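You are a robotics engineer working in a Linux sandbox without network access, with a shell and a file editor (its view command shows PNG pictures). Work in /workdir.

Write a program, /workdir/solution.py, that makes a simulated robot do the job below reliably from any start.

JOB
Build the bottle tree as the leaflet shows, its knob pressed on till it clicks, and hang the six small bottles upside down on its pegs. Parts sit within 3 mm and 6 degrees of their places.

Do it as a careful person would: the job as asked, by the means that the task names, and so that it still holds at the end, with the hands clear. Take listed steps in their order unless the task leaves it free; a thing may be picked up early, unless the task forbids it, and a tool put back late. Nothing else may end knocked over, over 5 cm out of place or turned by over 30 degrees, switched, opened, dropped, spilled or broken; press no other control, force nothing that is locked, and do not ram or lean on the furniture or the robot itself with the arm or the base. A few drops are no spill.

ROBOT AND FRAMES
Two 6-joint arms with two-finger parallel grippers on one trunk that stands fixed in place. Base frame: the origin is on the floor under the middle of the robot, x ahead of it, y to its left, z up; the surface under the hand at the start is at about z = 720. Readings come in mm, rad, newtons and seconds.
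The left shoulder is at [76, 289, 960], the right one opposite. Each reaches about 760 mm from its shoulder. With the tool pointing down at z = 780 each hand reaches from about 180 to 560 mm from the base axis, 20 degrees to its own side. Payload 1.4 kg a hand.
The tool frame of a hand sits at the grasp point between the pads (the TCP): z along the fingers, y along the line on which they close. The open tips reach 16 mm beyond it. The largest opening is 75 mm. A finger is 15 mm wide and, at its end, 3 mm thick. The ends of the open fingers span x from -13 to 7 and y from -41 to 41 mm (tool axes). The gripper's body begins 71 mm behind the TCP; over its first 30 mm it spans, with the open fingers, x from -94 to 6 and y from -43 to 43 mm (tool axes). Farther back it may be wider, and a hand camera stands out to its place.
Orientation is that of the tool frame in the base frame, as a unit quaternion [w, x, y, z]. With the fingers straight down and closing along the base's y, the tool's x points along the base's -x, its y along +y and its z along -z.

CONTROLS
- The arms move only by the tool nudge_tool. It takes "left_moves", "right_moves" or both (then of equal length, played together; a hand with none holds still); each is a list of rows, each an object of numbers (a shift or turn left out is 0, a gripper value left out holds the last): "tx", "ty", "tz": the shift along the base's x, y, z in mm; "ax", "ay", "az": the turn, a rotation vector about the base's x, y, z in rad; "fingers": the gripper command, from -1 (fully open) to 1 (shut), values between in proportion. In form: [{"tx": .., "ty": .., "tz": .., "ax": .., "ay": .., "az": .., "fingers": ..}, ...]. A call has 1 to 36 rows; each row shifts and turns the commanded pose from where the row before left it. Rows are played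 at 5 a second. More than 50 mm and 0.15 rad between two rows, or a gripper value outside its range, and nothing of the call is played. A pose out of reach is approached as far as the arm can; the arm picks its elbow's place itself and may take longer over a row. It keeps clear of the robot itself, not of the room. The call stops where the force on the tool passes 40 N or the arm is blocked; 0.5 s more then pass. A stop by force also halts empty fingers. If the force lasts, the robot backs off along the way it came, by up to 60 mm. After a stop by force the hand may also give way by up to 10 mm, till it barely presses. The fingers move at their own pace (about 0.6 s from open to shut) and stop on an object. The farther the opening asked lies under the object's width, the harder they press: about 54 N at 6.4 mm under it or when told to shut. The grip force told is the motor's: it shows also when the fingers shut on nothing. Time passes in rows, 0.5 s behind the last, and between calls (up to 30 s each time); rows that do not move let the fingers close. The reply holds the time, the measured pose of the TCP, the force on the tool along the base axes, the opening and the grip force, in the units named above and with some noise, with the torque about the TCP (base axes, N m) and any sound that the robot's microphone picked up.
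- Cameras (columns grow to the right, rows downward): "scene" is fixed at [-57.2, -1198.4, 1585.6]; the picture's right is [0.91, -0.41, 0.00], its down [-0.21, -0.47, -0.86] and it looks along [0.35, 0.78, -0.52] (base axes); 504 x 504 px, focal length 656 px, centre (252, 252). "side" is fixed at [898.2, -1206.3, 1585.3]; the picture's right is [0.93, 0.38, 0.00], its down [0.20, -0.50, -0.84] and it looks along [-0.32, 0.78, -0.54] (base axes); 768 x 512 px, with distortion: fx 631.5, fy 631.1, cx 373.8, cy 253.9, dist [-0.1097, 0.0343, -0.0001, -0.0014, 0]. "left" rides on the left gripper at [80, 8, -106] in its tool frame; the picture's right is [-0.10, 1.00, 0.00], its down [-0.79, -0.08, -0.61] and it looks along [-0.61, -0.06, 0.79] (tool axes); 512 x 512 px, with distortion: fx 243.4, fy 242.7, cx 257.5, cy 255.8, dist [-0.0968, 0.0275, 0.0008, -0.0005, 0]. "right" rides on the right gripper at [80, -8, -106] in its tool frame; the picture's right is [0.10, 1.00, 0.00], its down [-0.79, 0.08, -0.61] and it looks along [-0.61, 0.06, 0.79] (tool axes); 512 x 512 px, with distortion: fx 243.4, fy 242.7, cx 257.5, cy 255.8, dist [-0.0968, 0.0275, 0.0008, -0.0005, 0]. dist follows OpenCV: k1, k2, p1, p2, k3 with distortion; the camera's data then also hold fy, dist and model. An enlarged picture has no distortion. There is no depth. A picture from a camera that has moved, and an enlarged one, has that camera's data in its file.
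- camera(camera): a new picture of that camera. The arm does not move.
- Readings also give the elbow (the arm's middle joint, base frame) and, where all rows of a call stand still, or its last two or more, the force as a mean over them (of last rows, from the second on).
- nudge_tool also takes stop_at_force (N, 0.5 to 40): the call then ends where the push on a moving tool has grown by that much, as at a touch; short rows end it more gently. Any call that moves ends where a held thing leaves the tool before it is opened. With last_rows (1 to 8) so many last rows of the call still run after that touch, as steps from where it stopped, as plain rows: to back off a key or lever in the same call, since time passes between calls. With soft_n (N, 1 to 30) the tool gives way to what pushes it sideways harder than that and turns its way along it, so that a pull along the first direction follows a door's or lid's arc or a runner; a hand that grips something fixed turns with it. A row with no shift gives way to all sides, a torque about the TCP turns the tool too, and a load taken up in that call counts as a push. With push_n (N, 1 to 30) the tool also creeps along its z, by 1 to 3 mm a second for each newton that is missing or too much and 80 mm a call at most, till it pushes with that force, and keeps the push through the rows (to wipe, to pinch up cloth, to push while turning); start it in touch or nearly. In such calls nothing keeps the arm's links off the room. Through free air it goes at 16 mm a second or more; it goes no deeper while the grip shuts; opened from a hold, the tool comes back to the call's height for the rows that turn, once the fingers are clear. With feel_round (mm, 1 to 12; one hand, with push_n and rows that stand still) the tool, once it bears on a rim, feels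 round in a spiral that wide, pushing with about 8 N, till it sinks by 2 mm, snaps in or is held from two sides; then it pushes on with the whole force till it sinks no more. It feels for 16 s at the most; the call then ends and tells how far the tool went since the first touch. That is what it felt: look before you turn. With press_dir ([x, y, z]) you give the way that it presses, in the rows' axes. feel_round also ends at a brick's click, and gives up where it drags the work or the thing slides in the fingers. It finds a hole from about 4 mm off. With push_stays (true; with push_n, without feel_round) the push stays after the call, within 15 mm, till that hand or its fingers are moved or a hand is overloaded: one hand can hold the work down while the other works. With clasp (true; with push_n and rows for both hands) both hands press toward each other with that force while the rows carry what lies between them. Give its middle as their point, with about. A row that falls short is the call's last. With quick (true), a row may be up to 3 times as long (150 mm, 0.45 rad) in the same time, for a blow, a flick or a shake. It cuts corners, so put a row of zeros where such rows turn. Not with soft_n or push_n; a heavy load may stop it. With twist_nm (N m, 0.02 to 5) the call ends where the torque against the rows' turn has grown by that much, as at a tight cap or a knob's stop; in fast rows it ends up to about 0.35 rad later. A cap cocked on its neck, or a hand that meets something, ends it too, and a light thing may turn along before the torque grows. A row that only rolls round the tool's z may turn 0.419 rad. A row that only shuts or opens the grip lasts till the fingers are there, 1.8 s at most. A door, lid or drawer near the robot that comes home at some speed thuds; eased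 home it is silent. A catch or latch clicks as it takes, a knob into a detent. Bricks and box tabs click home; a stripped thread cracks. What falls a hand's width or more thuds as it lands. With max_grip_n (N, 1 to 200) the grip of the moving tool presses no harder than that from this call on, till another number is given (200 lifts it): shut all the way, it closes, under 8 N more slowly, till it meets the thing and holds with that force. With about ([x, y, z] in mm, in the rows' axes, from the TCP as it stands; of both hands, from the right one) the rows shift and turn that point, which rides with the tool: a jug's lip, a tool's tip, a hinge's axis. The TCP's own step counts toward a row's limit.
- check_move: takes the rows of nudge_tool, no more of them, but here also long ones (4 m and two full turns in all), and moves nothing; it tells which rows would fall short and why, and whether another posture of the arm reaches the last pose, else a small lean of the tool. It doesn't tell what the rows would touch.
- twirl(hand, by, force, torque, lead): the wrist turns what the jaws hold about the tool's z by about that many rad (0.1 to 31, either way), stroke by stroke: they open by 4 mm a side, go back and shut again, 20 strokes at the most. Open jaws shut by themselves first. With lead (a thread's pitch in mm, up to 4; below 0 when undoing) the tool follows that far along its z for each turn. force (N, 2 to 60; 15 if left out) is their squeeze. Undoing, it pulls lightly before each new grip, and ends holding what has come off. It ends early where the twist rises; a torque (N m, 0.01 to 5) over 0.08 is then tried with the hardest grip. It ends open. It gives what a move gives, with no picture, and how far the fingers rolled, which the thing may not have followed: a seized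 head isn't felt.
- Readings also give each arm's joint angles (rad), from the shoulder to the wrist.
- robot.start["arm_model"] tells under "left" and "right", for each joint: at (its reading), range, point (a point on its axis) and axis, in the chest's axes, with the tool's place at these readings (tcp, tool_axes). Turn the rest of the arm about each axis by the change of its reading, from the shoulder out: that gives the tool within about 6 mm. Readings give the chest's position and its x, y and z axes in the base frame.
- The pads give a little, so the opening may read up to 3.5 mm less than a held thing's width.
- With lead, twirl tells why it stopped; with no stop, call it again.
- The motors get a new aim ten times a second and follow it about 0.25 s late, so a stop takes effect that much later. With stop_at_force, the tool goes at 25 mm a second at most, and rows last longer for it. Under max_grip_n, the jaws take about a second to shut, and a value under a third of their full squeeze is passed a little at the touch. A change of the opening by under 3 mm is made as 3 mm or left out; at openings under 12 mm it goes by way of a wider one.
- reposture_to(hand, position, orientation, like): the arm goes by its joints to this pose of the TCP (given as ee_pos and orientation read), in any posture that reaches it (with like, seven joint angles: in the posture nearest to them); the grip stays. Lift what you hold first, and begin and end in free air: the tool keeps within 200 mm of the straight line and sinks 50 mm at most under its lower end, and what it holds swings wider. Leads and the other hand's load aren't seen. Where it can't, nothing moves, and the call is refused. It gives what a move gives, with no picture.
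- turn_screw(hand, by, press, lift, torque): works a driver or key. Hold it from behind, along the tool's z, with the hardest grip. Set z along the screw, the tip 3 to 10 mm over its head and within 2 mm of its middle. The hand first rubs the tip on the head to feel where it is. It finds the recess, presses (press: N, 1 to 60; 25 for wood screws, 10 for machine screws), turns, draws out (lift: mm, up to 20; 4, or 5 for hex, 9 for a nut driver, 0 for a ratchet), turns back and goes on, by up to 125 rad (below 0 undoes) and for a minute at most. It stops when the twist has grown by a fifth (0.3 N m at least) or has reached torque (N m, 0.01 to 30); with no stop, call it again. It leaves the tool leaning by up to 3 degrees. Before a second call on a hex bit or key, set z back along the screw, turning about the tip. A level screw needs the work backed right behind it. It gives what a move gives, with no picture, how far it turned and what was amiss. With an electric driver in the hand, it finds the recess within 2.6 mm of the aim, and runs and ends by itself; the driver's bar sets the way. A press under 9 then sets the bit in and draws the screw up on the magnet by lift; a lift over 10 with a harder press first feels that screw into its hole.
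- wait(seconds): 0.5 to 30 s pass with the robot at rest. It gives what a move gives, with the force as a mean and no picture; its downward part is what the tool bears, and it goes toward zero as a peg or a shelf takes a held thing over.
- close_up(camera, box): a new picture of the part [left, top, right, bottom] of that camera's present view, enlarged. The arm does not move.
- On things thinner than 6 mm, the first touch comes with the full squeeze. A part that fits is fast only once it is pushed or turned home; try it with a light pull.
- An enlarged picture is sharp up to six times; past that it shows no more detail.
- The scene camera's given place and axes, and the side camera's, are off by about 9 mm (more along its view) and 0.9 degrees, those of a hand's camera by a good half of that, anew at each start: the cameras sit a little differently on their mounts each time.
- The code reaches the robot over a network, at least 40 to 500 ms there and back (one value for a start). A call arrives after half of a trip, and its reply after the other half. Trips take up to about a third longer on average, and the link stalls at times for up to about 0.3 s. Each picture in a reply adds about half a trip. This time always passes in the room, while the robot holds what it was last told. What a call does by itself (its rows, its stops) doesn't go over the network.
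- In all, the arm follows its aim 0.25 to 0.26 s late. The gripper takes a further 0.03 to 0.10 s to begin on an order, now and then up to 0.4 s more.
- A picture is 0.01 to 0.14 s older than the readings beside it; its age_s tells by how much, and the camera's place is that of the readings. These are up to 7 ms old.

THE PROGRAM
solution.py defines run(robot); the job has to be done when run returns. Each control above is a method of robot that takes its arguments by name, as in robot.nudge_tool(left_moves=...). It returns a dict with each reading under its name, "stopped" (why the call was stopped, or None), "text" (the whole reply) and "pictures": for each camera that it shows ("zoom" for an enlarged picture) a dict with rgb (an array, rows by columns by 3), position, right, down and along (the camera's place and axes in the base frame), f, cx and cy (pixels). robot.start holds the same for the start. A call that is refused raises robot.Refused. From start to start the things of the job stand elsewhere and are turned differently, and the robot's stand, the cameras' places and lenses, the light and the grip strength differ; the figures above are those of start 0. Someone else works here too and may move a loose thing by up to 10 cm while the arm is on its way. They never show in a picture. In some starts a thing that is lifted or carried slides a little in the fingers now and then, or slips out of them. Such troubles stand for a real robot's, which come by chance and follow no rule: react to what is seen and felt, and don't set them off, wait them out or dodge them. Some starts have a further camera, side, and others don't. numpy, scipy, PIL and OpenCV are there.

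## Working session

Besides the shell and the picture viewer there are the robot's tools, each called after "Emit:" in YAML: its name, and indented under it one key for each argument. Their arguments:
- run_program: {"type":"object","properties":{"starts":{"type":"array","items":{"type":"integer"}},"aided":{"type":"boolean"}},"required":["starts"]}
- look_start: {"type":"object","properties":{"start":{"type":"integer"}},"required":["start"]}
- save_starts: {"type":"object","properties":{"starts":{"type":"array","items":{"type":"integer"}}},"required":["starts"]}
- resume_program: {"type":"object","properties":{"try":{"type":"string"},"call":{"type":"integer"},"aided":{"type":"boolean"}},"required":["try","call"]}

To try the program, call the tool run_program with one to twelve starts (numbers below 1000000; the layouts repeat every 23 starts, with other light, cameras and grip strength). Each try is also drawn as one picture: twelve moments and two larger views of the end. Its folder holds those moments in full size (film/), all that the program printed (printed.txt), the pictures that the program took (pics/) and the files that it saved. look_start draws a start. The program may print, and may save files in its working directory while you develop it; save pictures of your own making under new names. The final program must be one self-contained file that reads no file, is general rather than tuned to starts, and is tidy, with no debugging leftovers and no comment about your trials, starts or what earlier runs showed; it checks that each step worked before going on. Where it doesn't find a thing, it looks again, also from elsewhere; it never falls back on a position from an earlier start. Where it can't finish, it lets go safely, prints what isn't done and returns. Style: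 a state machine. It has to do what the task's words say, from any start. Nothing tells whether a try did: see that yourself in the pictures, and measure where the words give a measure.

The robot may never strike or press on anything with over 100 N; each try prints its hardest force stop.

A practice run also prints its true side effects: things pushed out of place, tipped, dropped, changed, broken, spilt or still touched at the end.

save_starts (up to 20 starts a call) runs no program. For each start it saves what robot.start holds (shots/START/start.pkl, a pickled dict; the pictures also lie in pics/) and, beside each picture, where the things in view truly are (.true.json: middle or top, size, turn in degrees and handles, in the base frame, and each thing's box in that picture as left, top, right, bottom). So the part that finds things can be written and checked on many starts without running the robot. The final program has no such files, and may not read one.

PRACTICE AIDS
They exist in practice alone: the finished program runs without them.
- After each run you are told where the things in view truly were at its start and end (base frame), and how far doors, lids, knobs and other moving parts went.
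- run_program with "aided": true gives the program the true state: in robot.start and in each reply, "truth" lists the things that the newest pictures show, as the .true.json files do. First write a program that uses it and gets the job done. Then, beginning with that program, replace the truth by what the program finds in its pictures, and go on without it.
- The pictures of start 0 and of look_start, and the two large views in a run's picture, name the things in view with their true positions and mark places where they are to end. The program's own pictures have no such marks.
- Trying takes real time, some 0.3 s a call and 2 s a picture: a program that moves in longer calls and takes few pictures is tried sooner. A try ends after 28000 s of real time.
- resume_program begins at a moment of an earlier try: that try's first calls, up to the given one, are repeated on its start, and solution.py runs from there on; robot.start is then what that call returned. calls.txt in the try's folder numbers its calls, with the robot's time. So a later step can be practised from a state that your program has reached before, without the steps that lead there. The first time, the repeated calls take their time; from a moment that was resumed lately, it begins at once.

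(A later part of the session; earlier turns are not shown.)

```bash
cd /workdir && cat src/8_job.py; cat dev/t_plan.py dev/replay.py dev/load.py dev/t_survey.py
```

```text
# ------------------------------------------------------------------------------------------ job

LOOKOUTS = [(270, 190, 1060, -30, 78, 0), (330, 250, 1030, -45, 45, -30), (350, 350, 1050, 10, 68, 0)]
MORE_LOOKOUTS = [(430, 200, 1100, -10, 70, 0), (420, 450, 1050, 25, 60, 0), (300, 420, 1030, 45, 80, 0)]
ENTRY_GAP = 5.0


class Motion:
    """Moves the arms to true poses, as far as the belief knows them."""

    def __init__(self, arms, belief, planner):
        self.arms, self.belief, self.planner = arms, belief, planner

    def tool(self, hand):
        self.belief.visit(self.arms.postures())
        return self.belief.pose(hand)

    def as_read(self, hand, path):
        arm, belief = self.arms[hand], self.belief
        sense, result = arm.sense, []
        for before, q in zip([belief.joints[hand], *path], path):
            sense = np.clip(sense + (q - before) / BACKLASH, -1, 1)
            result.append(q - belief.error_terms(hand, Posture(q, sense, 0, arm.load)) @ belief.errors[hand])
        return np.array(result)

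    def joints(self, hand, poses):
        q, room = joints_for(hand, poses)
        if np.min(room) < 0:
            raise Setback(f'the {hand} hand cannot reach there')
        return q

    def travel(self, hand, goal, opening=None):
        arm = self.arms[hand]
        if not arm.aim_known:
            arm.jump_to(arm.q)
        self.tool(hand)
        corners = self.planner.way(hand, goal, max(arm.opening, opening or 0))
        arm.follow(self.as_read(hand, paced(hand, corners, BRISK)), opening)

    def park(self, hand):
        rest = self.planner.rest(hand)
        if np.abs(self.arms[hand].q - rest).max() > 0.15:
            self.travel(hand, rest, OPEN)

    def sweep(self, hand, poses, speed, **options):
        self.tool(hand)
        corners = np.vstack([self.belief.joints[hand], self.joints(hand, poses)])
        self.arms[hand].follow(self.as_read(hand, paced(hand, corners, speed)), **options)

    def slide(self, hand, goal, speed, **options):
        """Moves the tool to a pose in a straight line."""
        start = self.tool(hand)
        step = step_of_pose(inverse(start) @ goal)
        self.sweep(hand, start @ pose_of_step(np.outer(np.linspace(0.2, 1, 5), step)), speed, **options)

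    def trim(self, hand, goal, frame, weights, enough):
        """Nudges a frame that rides on the tool onto a goal, with the joints that step most surely."""
        arm = self.arms[hand]
        for attempt in range(5):
            now = self.tool(hand) @ frame
            error = weights * step_of_pose(inverse(now) @ goal)
            if norm(error) < enough * (1 + 0.15 * attempt) or attempt == 4:
                return norm(error)
            effects = weights[:, None] * (adjoint(inverse(now)) @ joint_steps(hand, self.belief.joints[hand]))
            used = effects * JOINT_SETS[:, None]
            moves = (np.linalg.pinv(used, 1e-3) @ error) * JOINT_SETS
            misses = norm(error - moves @ effects.T) ** 2 + JOINT_SETS @ (STEP_SCATTER * norm(effects.T)) ** 2
            move = moves[(misses + 100 * norm(moves) ** 2).argmin()]
            if not move.any():
                return norm(error)
            arm.follow(self.as_read(hand, [self.belief.joints[hand] + move]))

    def press(self, hand, direction, point, force):
        """Bears on the work for a moment."""
        arm = self.arms[hand]
        push = arm.push_aims(arm.q, force * direction, point)
        arm.play(arm.aim + np.outer([0.25, 0.5, 0.7, 0.85, 1, 1, 1, 0.6, 0.2, 0], push))


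class Job:
    """The state machine. Each state is a method that returns the next one."""

    def __init__(self, robot):
        self.arms = Arms(robot)
        self.eyes = Eyes(robot, self.arms.postures)
        self.belief = self.eyes.belief
        self.foot, self.holder, self.tier, self.knob = [self.new_body(shape) for shape in (FOOT, HOLDER, TIER, KNOB)]
        self.pegs, self.bottles = [[self.new_body(shape) for _ in range(6)] for shape in (PEG, BOTTLE)]
        self.planner = Planner(self.belief, self.foot)
        self.motion = Motion(self.arms, self.belief, self.planner)
        sockets = [[Seat(KINDS[PEG], owner, socket @ shift(z=-SOCKET_DEPTH)) for socket in frames]
                   for owner, frames in ((self.foot, FOOT_SOCKETS), (self.tier, TIER_SOCKETS))]
        self.steps = [[Seat(KINDS[TIER], self.foot, shift(z=COLUMN_TOP) @ spin(2, 60 * DEG))],
                      [Seat(KINDS[KNOB], self.tier, shift(z=TIER_TOP))], *sockets,
                      *[[Seat(KINDS[BOTTLE], seat.owner, seat.frame @ shift(z=SOCKET_DEPTH)) for seat in level]
                        for level in sockets]]
        self.pick = self.fitting = self.hold = None

    def new_body(self, shape):
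        return self.belief.add(shape, HERE, np.eye(6))

    def run(self, state):
        while state:
            state = state()

    # What the states share.

    def tree(self):
        return [body for body in self.belief.things() if self.belief.rides_on(body, self.foot)]

    def look(self, camera, *targets):
        """A whole picture, in which the targets may have moved."""
        things = self.belief.things()
        loose = [body for body in things if body.parent is None]
        return self.eyes.observe(self.eyes.picture(camera), things, [*targets, *loose])

    def look_closely(self, camera, points, margin, bodies, restless=()):
        return self.eyes.observe(self.eyes.close_up(camera, points, margin), bodies, restless)

    def lineage(self, body):
        return self.lineage(body.parent) + [body] if isinstance(body, Body) else []

    def take(self, pick):
        """Goes to a part and closes the fingers on it."""
        hand, part, motion, belief = pick.hand, pick.part, self.motion, self.belief
        motion.travel(hand, motion.joints(hand, belief.pose(part) @ pick.grasp @ shift(z=-BACK_OFF)), pick.hold.opening)
        fit = self.look(hand, part).get(part)
        if not fit or fit.quality < POOR_FIT:
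            raise Setback(f'the {part.shape.name} is not where it was')
        motion.slide(hand, belief.pose(part) @ pick.grasp, CAREFUL)
        ends = carry(belief.pose(part), [(0, 0, 0), 2 * part.shape.middle * UP])
        self.look_closely(hand, ends, part.shape.solids[0, 6] + 10, self.lineage(part), [part])
        motion.trim(hand, belief.pose(part) @ pick.grasp, HERE, np.array([0.5, 1, 0.5, 30, 15, 30]), 1.5)
        motion.tool(hand)
        before = belief.relation(hand, part)[0]
        self.arms[hand].set_fingers(0)
        motion.tool(hand)
        if abs(self.arms[hand].opening - pick.hold.width + 1.5) > 4:
            raise Setback(f'the fingers missed the {part.shape.name}')
        return before

    def seize(self, hand, part):
        """The part now moves with the hand, which has centred it between its pads."""
        belief = self.belief
        belief.attach(part, hand)
        self.arms[hand].load = KINDS[part.shape].mass
        to_tool = adjoint(inverse(part.local))
        belief.loosen(part, to_tool @ spread(0.7, 2, 0.7, 0.04, 0.015, 0.04) @ to_tool.T)
        axis = part.local[:3, 2]
        level = unit(axis * (1, 0, 1))
        T = pose_of_step(np.r_[0, 0, 0, np.cross(axis, level)]) @ part.local
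        T[1, 3] = 0
        rows = np.array([[0, 1 / 0.4, 0, 0, 0, 0], [0, 0, 0, *np.cross(level, (0, 1, 0)) / 0.01]]) @ adjoint(T)
        belief.fuse(hand, part, T, rows.T @ rows)

    def let_go(self, hand, opening):
        arm = self.arms[hand]
        arm.load = 0.0
        arm.relax()
        arm.set_fingers(opening)
        self.motion.slide(hand, self.motion.tool(hand) @ shift(z=-BACK_OFF), CAREFUL)

    # The states.

    def survey(self):
        eyes, views = self.eyes, []
        for count, lookout in enumerate(LOOKOUTS):
            for hand, arm in self.arms.items():
                q = stance(hand, *lookout)
                if arm.aim_known:
                    arm.follow(paced(hand, [arm.q, q], BRISK))
                else:
                    arm.jump_to(q)
            for hand in SIDE:
                views.append(eyes.picture(hand))
                if count == 0:
                    eyes.match_fingers(views[-1])
        views = [eyes.picture(name) for name in eyes.fixed] + views
        for body in (self.foot, self.holder, self.tier, *self.bottles, self.knob):
            if not eyes.find(body, views):
                raise Setback(f'the {body.shape.name} is not to be seen')
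            if body is self.holder:
                for peg, hole in zip(self.pegs, HOLES):
                    self.belief.put(peg, body, hole, spread(0.3, 0.3, 0.3, 0.005, 0.005, 0.001))
        return self.choose

    def choose(self):
        seats = next(([seat for seat in step if not seat.part] for step in self.steps
                      if not all(seat.part for seat in step)), None)
        if seats is None:
            return self.finish
        parts = [body for body in self.belief.things(seats[0].kind.shape) if body not in self.tree()]
        turns = np.arange(-180, 181, 15) * DEG if self.knob in self.tree() else np.zeros(1)
        self.motion.tool('left')
        plan = self.planner.choose(parts, seats, turns)
        if plan is None:
            raise Setback(f'there is no way to bring a {parts[0].shape.name} to its place')
        self.pick, self.fitting, self.hold = plan
        return self.turn if self.fitting.turn else self.fetch

    def turn(self):
        belief = self.belief
        plan = self.planner.turning(self.knob, self.fitting.turn)
        if plan is None:
            raise Setback('there is no way to turn the tree')
        pick, angle = plan
        hand = pick.hand
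        self.motion.park(OTHER[hand])
        self.take(pick)
        before = self.motion.tool(hand)
        self.motion.sweep(hand, self.planner.turned(angle * np.linspace(0.1, 1, 10)) @ before, (18.0, 0.1), free=False)
        self.arms[hand].relax()
        motion = self.motion.tool(hand) @ inverse(before)
        middle = carry(motion, belief.pose(self.knob)[:3, 3])
        self.foot.local = shift(*middle[:2], TABLE) @ spin(2, yaw_of(self.foot.local) + yaw_of(motion))
        belief.loosen(self.foot, table_doubt(FOOT, self.foot.local, 3, 0.06))
        self.let_go(hand, pick.hold.opening)
        self.look(hand)
        return self.choose

    def fetch(self):
        pick = self.pick
        hand, part = pick.hand, pick.part
        self.motion.park(OTHER[hand])
        self.take(pick)
        self.seize(hand, part)
        self.motion.slide(hand, shift(z=LIFT) @ self.motion.tool(hand), CAREFUL)
        return self.fit if hand == self.fitting.hand else self.hand_over

    def hand_over(self):
        part = self.pick.part
        giver = part.parent
        q, pick = self.planner.meeting(part, self.hold)
        self.motion.travel(giver, q)
        self.take(pick)
        self.seize(pick.hand, part)
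        self.let_go(giver, self.pick.hold.opening)
        self.motion.park(giver)
        return self.fit

    def fit(self):
        part, motion, belief = self.pick.part, self.motion, self.belief
        hand, kind = part.parent, KINDS[part.shape]
        self.fitting = self.planner.fitting(hand, [self.fitting.seat], inverse(part.local), self.hold.width,
                                            np.zeros(1), part)[1]
        if self.fitting is None:
            raise Setback(f'the {part.shape.name} cannot be brought to its place as it is held')
        seat = self.fitting.seat

        def tip_at(out):
            return belief.pose(seat.owner) @ self.fitting.frame @ shift(z=out)

        def tool_at(out):
            return tip_at(out) @ inverse(part.local @ kind.tip)

        def gap():
            miss = step_of_pose(inverse(tip_at(0)) @ motion.tool(hand) @ part.local @ kind.tip)
            log('  gap', miss * [1, 1, 1, 1 / DEG, 1 / DEG, 1 / DEG])
            return miss[2]

        def look_at_entry(camera):
            points = carry(tip_at(kind.depth), np.outer((-30, 45), UP))
            self.look_closely(camera, points, 25, self.tree() + [part], [part])

        motion.travel(hand, motion.joints(hand, tool_at(kind.depth + STAND_OFF)))
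        self.look(hand, part)
        look_at_entry(OTHER[hand])
        motion.slide(hand, tool_at(kind.depth + ENTRY_GAP), SLOW)
        look_at_entry(hand)
        weights = np.array([1, 1, 0.25, 35, 35, 25 if part.shape.period else 5])
        motion.trim(hand, tip_at(kind.depth + ENTRY_GAP), part.local @ kind.tip, weights, 0.9)
        look_at_entry(hand)
        motion.slide(hand, tool_at(kind.depth - 8), SLOW, free=False)
        gap()
        motion.slide(hand, tool_at(-2), SLOW if kind.depth < 40 else CAREFUL, free=False)
        gap()
        motion.press(hand, -tip_at(0)[:3, 2], tip_at(0)[:3, 3], kind.press)
        gap()
        belief.put(part, seat.owner, self.fitting.frame @ inverse(kind.tip), spread(0.5, 0.5, 2, 0.01, 0.01, 0.01))
        belief.loosen(self.foot, table_doubt(FOOT, self.foot.local, 1.5, 0.02))
        seat.part = part
        self.let_go(hand, self.hold.width + 14)
        self.look(hand, part)
        return self.choose

    def finish(self):
        for hand in SIDE:
            self.motion.park(hand)


def run(robot):
    job = Job(robot)
    job.run(job.survey)
from load import *
from summ import things
def layout(s):
    T=things(s);g=lambda n:[t for t in T if t['name']==n];P=lambda t,y=0:shift(*t['centre'][:2],720)@spin(2,(t['yaw']+y)*DEG)
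    t=g('upper tier')[0]
    return dict(foot=P(g('bottle tree foot')[0],30),holder=P(g('peg holder')[0]),bottles=[P(t) for t in g('small sauce bottle')],tier=P(t,-30),knob=P(g('top knob')[0]))
class Rb:
    start=pickle.load(open('/workdir/shots/0/start.pkl','rb'))
def test(s):
    J=Job(Rb);B=J.belief;P=J.planner;L=layout(s);Z=np.eye(6)*1e-6;t0=time.time()
    for n in('foot','holder','tier','knob'): B.put(getattr(J,n),None,L[n],Z)
    for b,T in zip(J.bottles,L['bottles']): B.put(b,None,T,Z)
    for b,T in zip(J.pegs,HOLES): B.put(b,J.holder,T,Z)
    J.motion.tool=lambda h:None
    def go(h,q,op=OPEN,plan=True):
        if plan:
            try: n=len(paced(h,P.way(h,q,op),BRISK))
            except Setback: print('[noway]',h,B.pose(h)[:3,3],tool_pose(h,q)[:3,3],[b.shape.name for b in B.things() if b.parent==h]);n=0
            rows.append(n)
        B.visit({**B.postures,h:Posture(q,np.zeros(6),op)})
    at=lambda h,T,op,plan=False:go(h,joints_for(h,T)[0],op,plan)
    rows=[]
    for h in SIDE: go(h,P.rest(h),plan=False)
    def park(h):
        if abs(B.joints[h]-P.rest(h)).max()>.1: go(h,P.rest(h))
    out=f"{s} foot {L['foot'][:2,3]} "
    for _ in range(60):
        try: st=J.choose()
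        except Setback as e: out+=str(e);break
        if st==J.finish: break
        if st==J.turn:
            r=P.turning(J.knob,J.fitting.turn)
            if r is None: out+='NOTURN';break
            pk,a=r;h=pk.hand;park(OTHER[h]);at(h,B.pose(J.knob)@pk.grasp@shift(z=-70),64,True)
            J.foot.local=P.turned(a)@J.foot.local;at(h,B.pose(J.knob)@pk.grasp@shift(z=-70),64);out+=f'({h[0]}{a/DEG:.0f})';continue
        pk,f=J.pick,J.fitting;h=pk.hand;part=pk.part;k=f.seat.kind;park(OTHER[h]);G=B.pose(part)@pk.grasp
        at(h,G@shift(z=-70),pk.hold.opening,True);at(h,G,pk.hold.width);B.attach(part,h);at(h,shift(z=LIFT)@G,pk.hold.width)
        if f.hand!=h:
            try: q,p2=P.meeting(part,J.hold)
            except Setback: out+='NOMEET';break
            go(h,q,pk.hold.width);G=B.pose(part)@p2.grasp;at(p2.hand,G@shift(z=-70),OPEN,True);at(p2.hand,G,53);B.attach(part,p2.hand);at(h,B.pose(h)@shift(z=-70),50);park(h);out+=f'{h[0]}{B.pose(part)[2,3]:.0f}>';h=p2.hand
        c,f=P.fitting(h,[f.seat],inverse(part.local),J.hold.width,np.zeros(1),part)
        if f is None: out+='NOFIT';break
        T=lambda d:B.pose(f.seat.owner)@f.frame@shift(z=d)@inverse(part.local@k.tip)
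        at(h,T(k.depth+30),J.hold.width,True);at(h,T(0),J.hold.width);B.attach(part,f.seat.owner);f.seat.part=part;at(h,B.pose(h)@shift(z=-70),J.hold.width+14)
        out+=f"{h[0].upper()}{np.degrees(np.arctan2(J.hold.grasp[2,0],J.hold.grasp[2,2])):.0f}:{c:.1f} "
    print(out,f'| rows {sum(rows)} max {max(rows or [0])} {time.time()-t0:.0f}s',flush=True)
if __name__=='__main__':
    for s in map(int,sys.argv[1:]): test(s)
import load
exec(compile(open('/workdir/src/debug.py').read(),'/workdir/src/debug.py','exec'),load.__dict__)
load.OVERLAYS=False
from load import *
_LOG,_G=load._LOG,load._G
_LOG[0]=sys.stdout
def quiet(on=True): _LOG[0]=open(os.devnull,'w') if on else sys.stdout
class Done(Exception): pass
def replies(run):
    R=pickle.load(open(f'/workdir/runs/{run}/replies.pkl','rb'))
    files=[f for f in sorted(glob.glob(f'/workdir/runs/{run}/pics/*.png'),key=lambda f:int(os.path.basename(f).split('_')[0])) if not os.path.basename(f).startswith('000')]
    ns=[n for n in sorted(R) if n and isinstance(R[n],dict) and R[n]['pictures']]
    for n,f in zip(ns[::-1],files[::-1]): R[n]['file']=f
    return R
def raw(R,n): return cv2.imread(R[n]['file'])
def pic(R,n):
    (k,p),=R[n]['pictures'].items();return {**p,'rgb':raw(R,n)[...,::-1].copy()}
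class Replay:
    class Refused(Exception): pass
    def __init__(s,run,n=0,until=10**6): s.R=replies(run);s.n=n;s.start=s.R[0];s.until=until;s.truth=None
    def __getattr__(s,name):
        def call(**kw):
            if s.n>=s.until or s.n+1 not in s.R: raise Done
            s.n+=1;r=s.R[s.n]
            if isinstance(r,tuple): raise s.Refused(r[1])
            if r['call'][0]!=name: print('diverged at',s.n,name,r['call'][0]);raise Done
            if r['pictures']: r={**r,'pictures':{k:pic(s.R,s.n) for k in r['pictures']}};s.truth=r.get('truth')
            return r
        return call
def snaps(run): return sorted(int(os.path.basename(f)[:-4]) for f in glob.glob(f'/workdir/runs/{run}/snap/*.pkl'))
def job_at(run,n,go=True):
    """the job right before call n+1"""
    k=max(s for s in snaps(run) if s<=n);r=Replay(run,k,n);J=load_job(f'/workdir/runs/{run}/snap/{k:03d}.pkl',r)
    st=getattr(J,J.debug_state)
    try:
        while st and go and k<n: st=J.step(st) if hasattr(J,'step') else st()
    except Done: pass
    return J,r
# exec all src files in the importing script's namespace, keeping file names for tracebacks
import glob,sys,pickle,time,json
sys.path[:0]=['/workdir/tools']
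from mont import mont
for _f in sorted(glob.glob('/workdir/src/[0-9]_*.py')): exec(compile(open(_f).read(),_f,'exec'))
np.set_printoptions(precision=2,suppress=True,linewidth=170)
from show import *
from summ import things
NAMES={'bottle tree foot':FOOT,'upper tier':TIER,'top knob':KNOB,'peg holder':HOLDER,'small sauce bottle':BOTTLE,'draining peg':PEG}
def posts(r): return {h:Posture(joints_for(h,read_pose(h,r))[0],np.zeros(6),r[h+'_gripper_width']) for h in SIDE}
class R: pass
def survey(s,use=range(6),show=False):
    L=pickle.load(open(f'/workdir/runs/009_start{s}/log.pkl','rb'));r=R();r.start=L[0][1];cur=[r.start]
    E=Eyes(r,lambda:posts(cur[0]));B=E.belief;views=[];t0=time.process_time()
    for i,(cam,pic,rd,tr) in enumerate(L[1:]):
        if i in use: cur[0]=rd;views.append(E.view_of(cam,pic))
    for v in views[:2]: E.match_fingers(v)
    new=lambda sh:B.add(sh,HERE,np.eye(6))
    views.sort(key=lambda v:v.camera in SIDE)
    for sh in[FOOT,HOLDER,TIER]+[BOTTLE]*6+[KNOB]:
        b=new(sh);ok=E.find(b,views)
        if not ok: print('  missing',sh.name)
        if ok and sh is HOLDER:
            for h in HOLES: B.put(new(PEG),b,h,spread(.3,.3,.3,.005,.005,.001))
    t1=time.process_time();Q={}
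    for v in views:
        for b,f in E.observe(v,B.things()).items(): Q.setdefault(b,[]).append(f.quality)
    T=things(s%23);out=[]
    for b in B.things():
        P=B.pose(b);c=carry(P,b.shape.middle*[0,0,1]);t=min([t for t in T if NAMES.get(t['name']) is b.shape],key=lambda t:norm(c-t['centre']))
        e=(c-t['centre'])[:2]
        if b.shape is TIER: e=e+0
        if b.shape is not PEG: out.append(f"{b.shape.name[:3]} {e[0]:.0f},{e[1]:.0f}"+(f" y{np.degrees(wrap(yaw_of(P)-t['yaw']*DEG-{FOOT:30,TIER:-30,HOLDER:0}[b.shape]*DEG,b.shape.period)):.0f}" if b.shape.period else '')+f" q{np.mean(Q.get(b,[0])):.2f}")
    print(s,f'{t1-t0:.0f}+{time.process_time()-t1:.0f}s',' | '.join(out),flush=True)
    if show: mont([overlay(E,v,1.2)[:614,:614] for v in views],'/workdir/tmp/m1.png',3)
    return E,views
if __name__=='__main__':
    for s in map(int,sys.argv[1:]): survey(s,show=True)
```

```bash
cd /workdir && ls runs/012_start0 runs/012_start0/film | head -40; cat tools/summ.py; sed -n 1,60p runs/012_start0/log.txt | cut -c1-220
```

```text
runs/012_start0:
calls.txt
film
film.png
log.txt
ov
pics
printed.txt
replies.pkl
snap
solution.py

runs/012_start0/film:
00_0s.png
01_19s.png
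02_58s.png
03_76s.png
04_103s.png
05_129s.png
06_169s.png
07_203s.png
08_253s.png
09_297s.png
10_370s.png
11_422s.png
import json,glob,pickle,sys
import numpy as np
def things(s):
    T={}
    for f in sorted(glob.glob(f'/workdir/shots/{s}/pics/*.true.json')):
        for t in json.load(open(f))['things']:
            T[(t['name'],tuple(t['centre']))]=t
    return list(T.values())
if __name__=='__main__':
  for s in range(0,40):
    d=pickle.load(open(f'shots/{s}/start.pkl','rb'))
    T=things(s)
    print('---',s,list(d['pictures']), d['left_ee_pos'],d['right_ee_pos'], d['chest position'], np.round(d['pictures']['scene']['position']))
    if s>=23 and s>26: continue
    for n in sorted(set(t['name'] for t in T)):
        L=[t for t in T if t['name']==n]
        print('  ',n,len(L),L[0]['size'],L[0]['foot_top_z'],[ (int(t['centre'][0]),int(t['centre'][1])) +((t['yaw'],) if n in('bottle tree foot','upper tier','peg holder') else ()) for t in L] if n!='draining peg' else '')
== survey @0 t0 cpu0 
  #1 t1 repos l0 p[ 275.3  184.  1069.3] F[-0.6 -0.7  2.5] w74.9 g0.0
  #2 t3 repos r0 p[ 273.2 -180.8 1069.7] F[0.  0.6 2.4] w74.9 g0.0
  #5 t7 nudge l9 p[ 327.9  251.4 1031.8] F[ 3.9 -0.7  3.1] w74.9 g0.2
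  #6 t10 nudge r8 p[ 326.8 -251.  1031.5] F[ 3.4 -0.6  3.6] w74.9 g0.1
  #9 t14 nudge l9 p[ 350.8  348.  1044.2] F[-3.9 -1.8 -5.2] w74.9 g0.1
  #10 t17 nudge r9 p[ 352.3 -349.  1044.1] F[-4.8  2.2 -4.8] w74.9 g0.0
  find foot0 True [435.1 -67.8 720. ] yaw 56 up 1.00
  find hold0 True [360.5 197.6 720. ] yaw 92 up 1.00
  find tier0 True [683.5 428.6 720. ] yaw 90 up 1.00
  find bott0 True [ 649.1 -125.7  720. ] yaw -0 up 1.00
  find bott1 True [ 683.6 -347.6  720. ] yaw 0 up 1.00
  find bott2 True [ 627.1 -532.1  720. ] yaw 0 up 1.00
  find bott3 True [ 482.5 -391.9  720. ] yaw -0 up 1.00
  find bott4 True [ 404.5 -289.4  720. ] yaw -0 up 1.00
  find bott5 True [ 499.  -279.8  720. ] yaw -0 up 1.00
  find knob0 True [658.1 152.1 720. ] yaw -0 up 1.00
== choose @14 t17 cpu18 
== fetch @14 t17 cpu18 left tier0
  #15 t39 nudge r8 p[ 292.2 -326.6 1017.4] F[3.3 0.6 3. ] w74.9 g0.1
  #16 t43 nudge l12 p[623.7 402.2 843.6] F[-8.   0.6  0.9] w63.0 g0.0
  #17 look left f243 tier0:q0.91
  #18 t46 nudge l7 p[676.6 425.3 805.7] F[-10.6  -1.6   0.6] w63.0 g0.0
  #20 t48 nudge l2 p[675.  427.7 804.6] F[-6.6 -1.   2.5] w63.0 g0.1
  trim [-3.5 -2.9 -2.6  0.5 -0.2  0.3] -> [-2.6  0.2 -1.7 -0.6 -0.3 -0.2]
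  #21 t50 nudge l1 p[673.9 428.8 800.4] F[0.2 0.4 1.6] w47.2 g53.9
  #22 t52 nudge l7 p[671.  427.6 840.5] F[-0.4  0.  -4.8] w47.2 g53.7
== fit @22 t52 cpu18 
  #23 t58 nudge l20 p[429.1 -59.4 949.4] F[-5.7  5.6 -3.9] w47.2 g54.1
  #24 look left f243 foot0:q0.90s14e(8,-1,-1) tier0:q0.84d569e(-3,0,1) bott0:q0.97 bott1:q1.00 bott3:q0.98 bott4:q0.98
  #25 look right f1383 foot0:q0.75s11e(9,-1,-1) tier0:q0.92d6e(-2,-0,-0)
  #26 t62 nudge l6 p[427.6 -65.2 937. ] F[1.  0.6 1.8] w47.2 g54.1
  #27 look left f584 foot0:q0.82e(9,-1,-1) tier0:q0.94d4e(-2,0,0)
  #28 t64 nudge l2 p[430.9 -67.  938.4] F[-3.   2.8  0.1] w47.2 g54.1
  #29 t66 nudge l2 p[429.9 -65.4 936.6] F[-0.1  0.2 -2.1] w47.2 g53.9
  trim [-2.2  1.7  1.6  0.3 -0.1 -0.2] -> [ 0.1  0.8  1.3  0.4 -0.5 -0.4]
  #30 look left f577 foot0:q0.92e(9,-1,-1) tier0:q0.93d2e(-3,1,0)
  #31 t68 nudge l5 p[430.9 -64.7 921.4] F[ 0.2 -0.2  1. ] w47.2 g53.9
  gap [-0.6  0.7 10.6  0.1  0.1  0. ]
  #32 t70 nudge l5 p[429.2 -66.4 910.4] F[0.8 0.  3.4] w47.2 g54.5
  gap [-0.2  0.9 -0.2  0.1  0.  -0.1]
  #33 t73 nudge l10 p[429.8 -67.7 910. ] F[-3.2  4.8  4.7] w47.2 g53.5
  gap [-0.2 -3.1 -0.4 -0.9 -0.2 -0.4]
  #34 t75 nudge l2 p[430.4 -67.3 910.8] F[-1.6  1.9  2.6] w47.2 g54.3
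  #35 t76 nudge l1 p[430.5 -67.2 910.9] F[ 0.2 -0.5 -0.7] w61.9 g0.0
  #36 t78 nudge l7 p[409.4 -21.2 961.8] F[ 5.4 -5.3  0.9] w61.9 g0.1
  #37 look left f243 foot0:q0.88e(9,-0,-1) tier0:q0.88 bott0:q0.97 bott1:q0.97 bott2:q0.86 bott3:q0.73 bott4:q0.92
== choose @37 t78 cpu20 
== fetch @37 t78 cpu20 left knob0
  #38 t83 nudge l12 p[612.4 163.  805.5] F[-9.8  2.7  0.3] w65.1 g0.1
  #39 look left f243 knob0:q0.99 bott0:q1.00
  #40 t86 nudge l7 p[650.2 151.4 752.5] F[-13.2   3.3   2.5] w65.1 g0.1
  #41 look left f820 knob0:q0.92
  #42 t88 nudge l2 p[649.3 153.  748.6] F[-9.5  1.4  2.1] w65.1 g0.1
  trim [-3.5  0.1 -3.4  0.  -0.6 -0.3] -> [-0.3 -0.3 -0.9  0.1 -0.2 -0.2]
  #43 t90 nudge l1 p[648.7 152.4 746.3] F[-7.2  1.5  1.7] w38.8 g54.0
  #44 t93 nudge l7 p[649.  153.6 797.4] F[-1.4  0.1 -3.5] w38.8 g54.0
== fit @44 t93 cpu21 
  #45 t97 nudge l15 p[430.5 -72.8 984.2] F[-3.9  3.8 -1. ] w38.8 g54.6
  #46 look left f243 foot0:q0.92e(9,-1,-1) tier0:q0.79 knob0:q0.86d368e(9,-0,0) bott0:q0.96 bott1:q1.00 bott2:q0.93 bott3:q0.91 bott4:q0.97 bott5:q0.89
```

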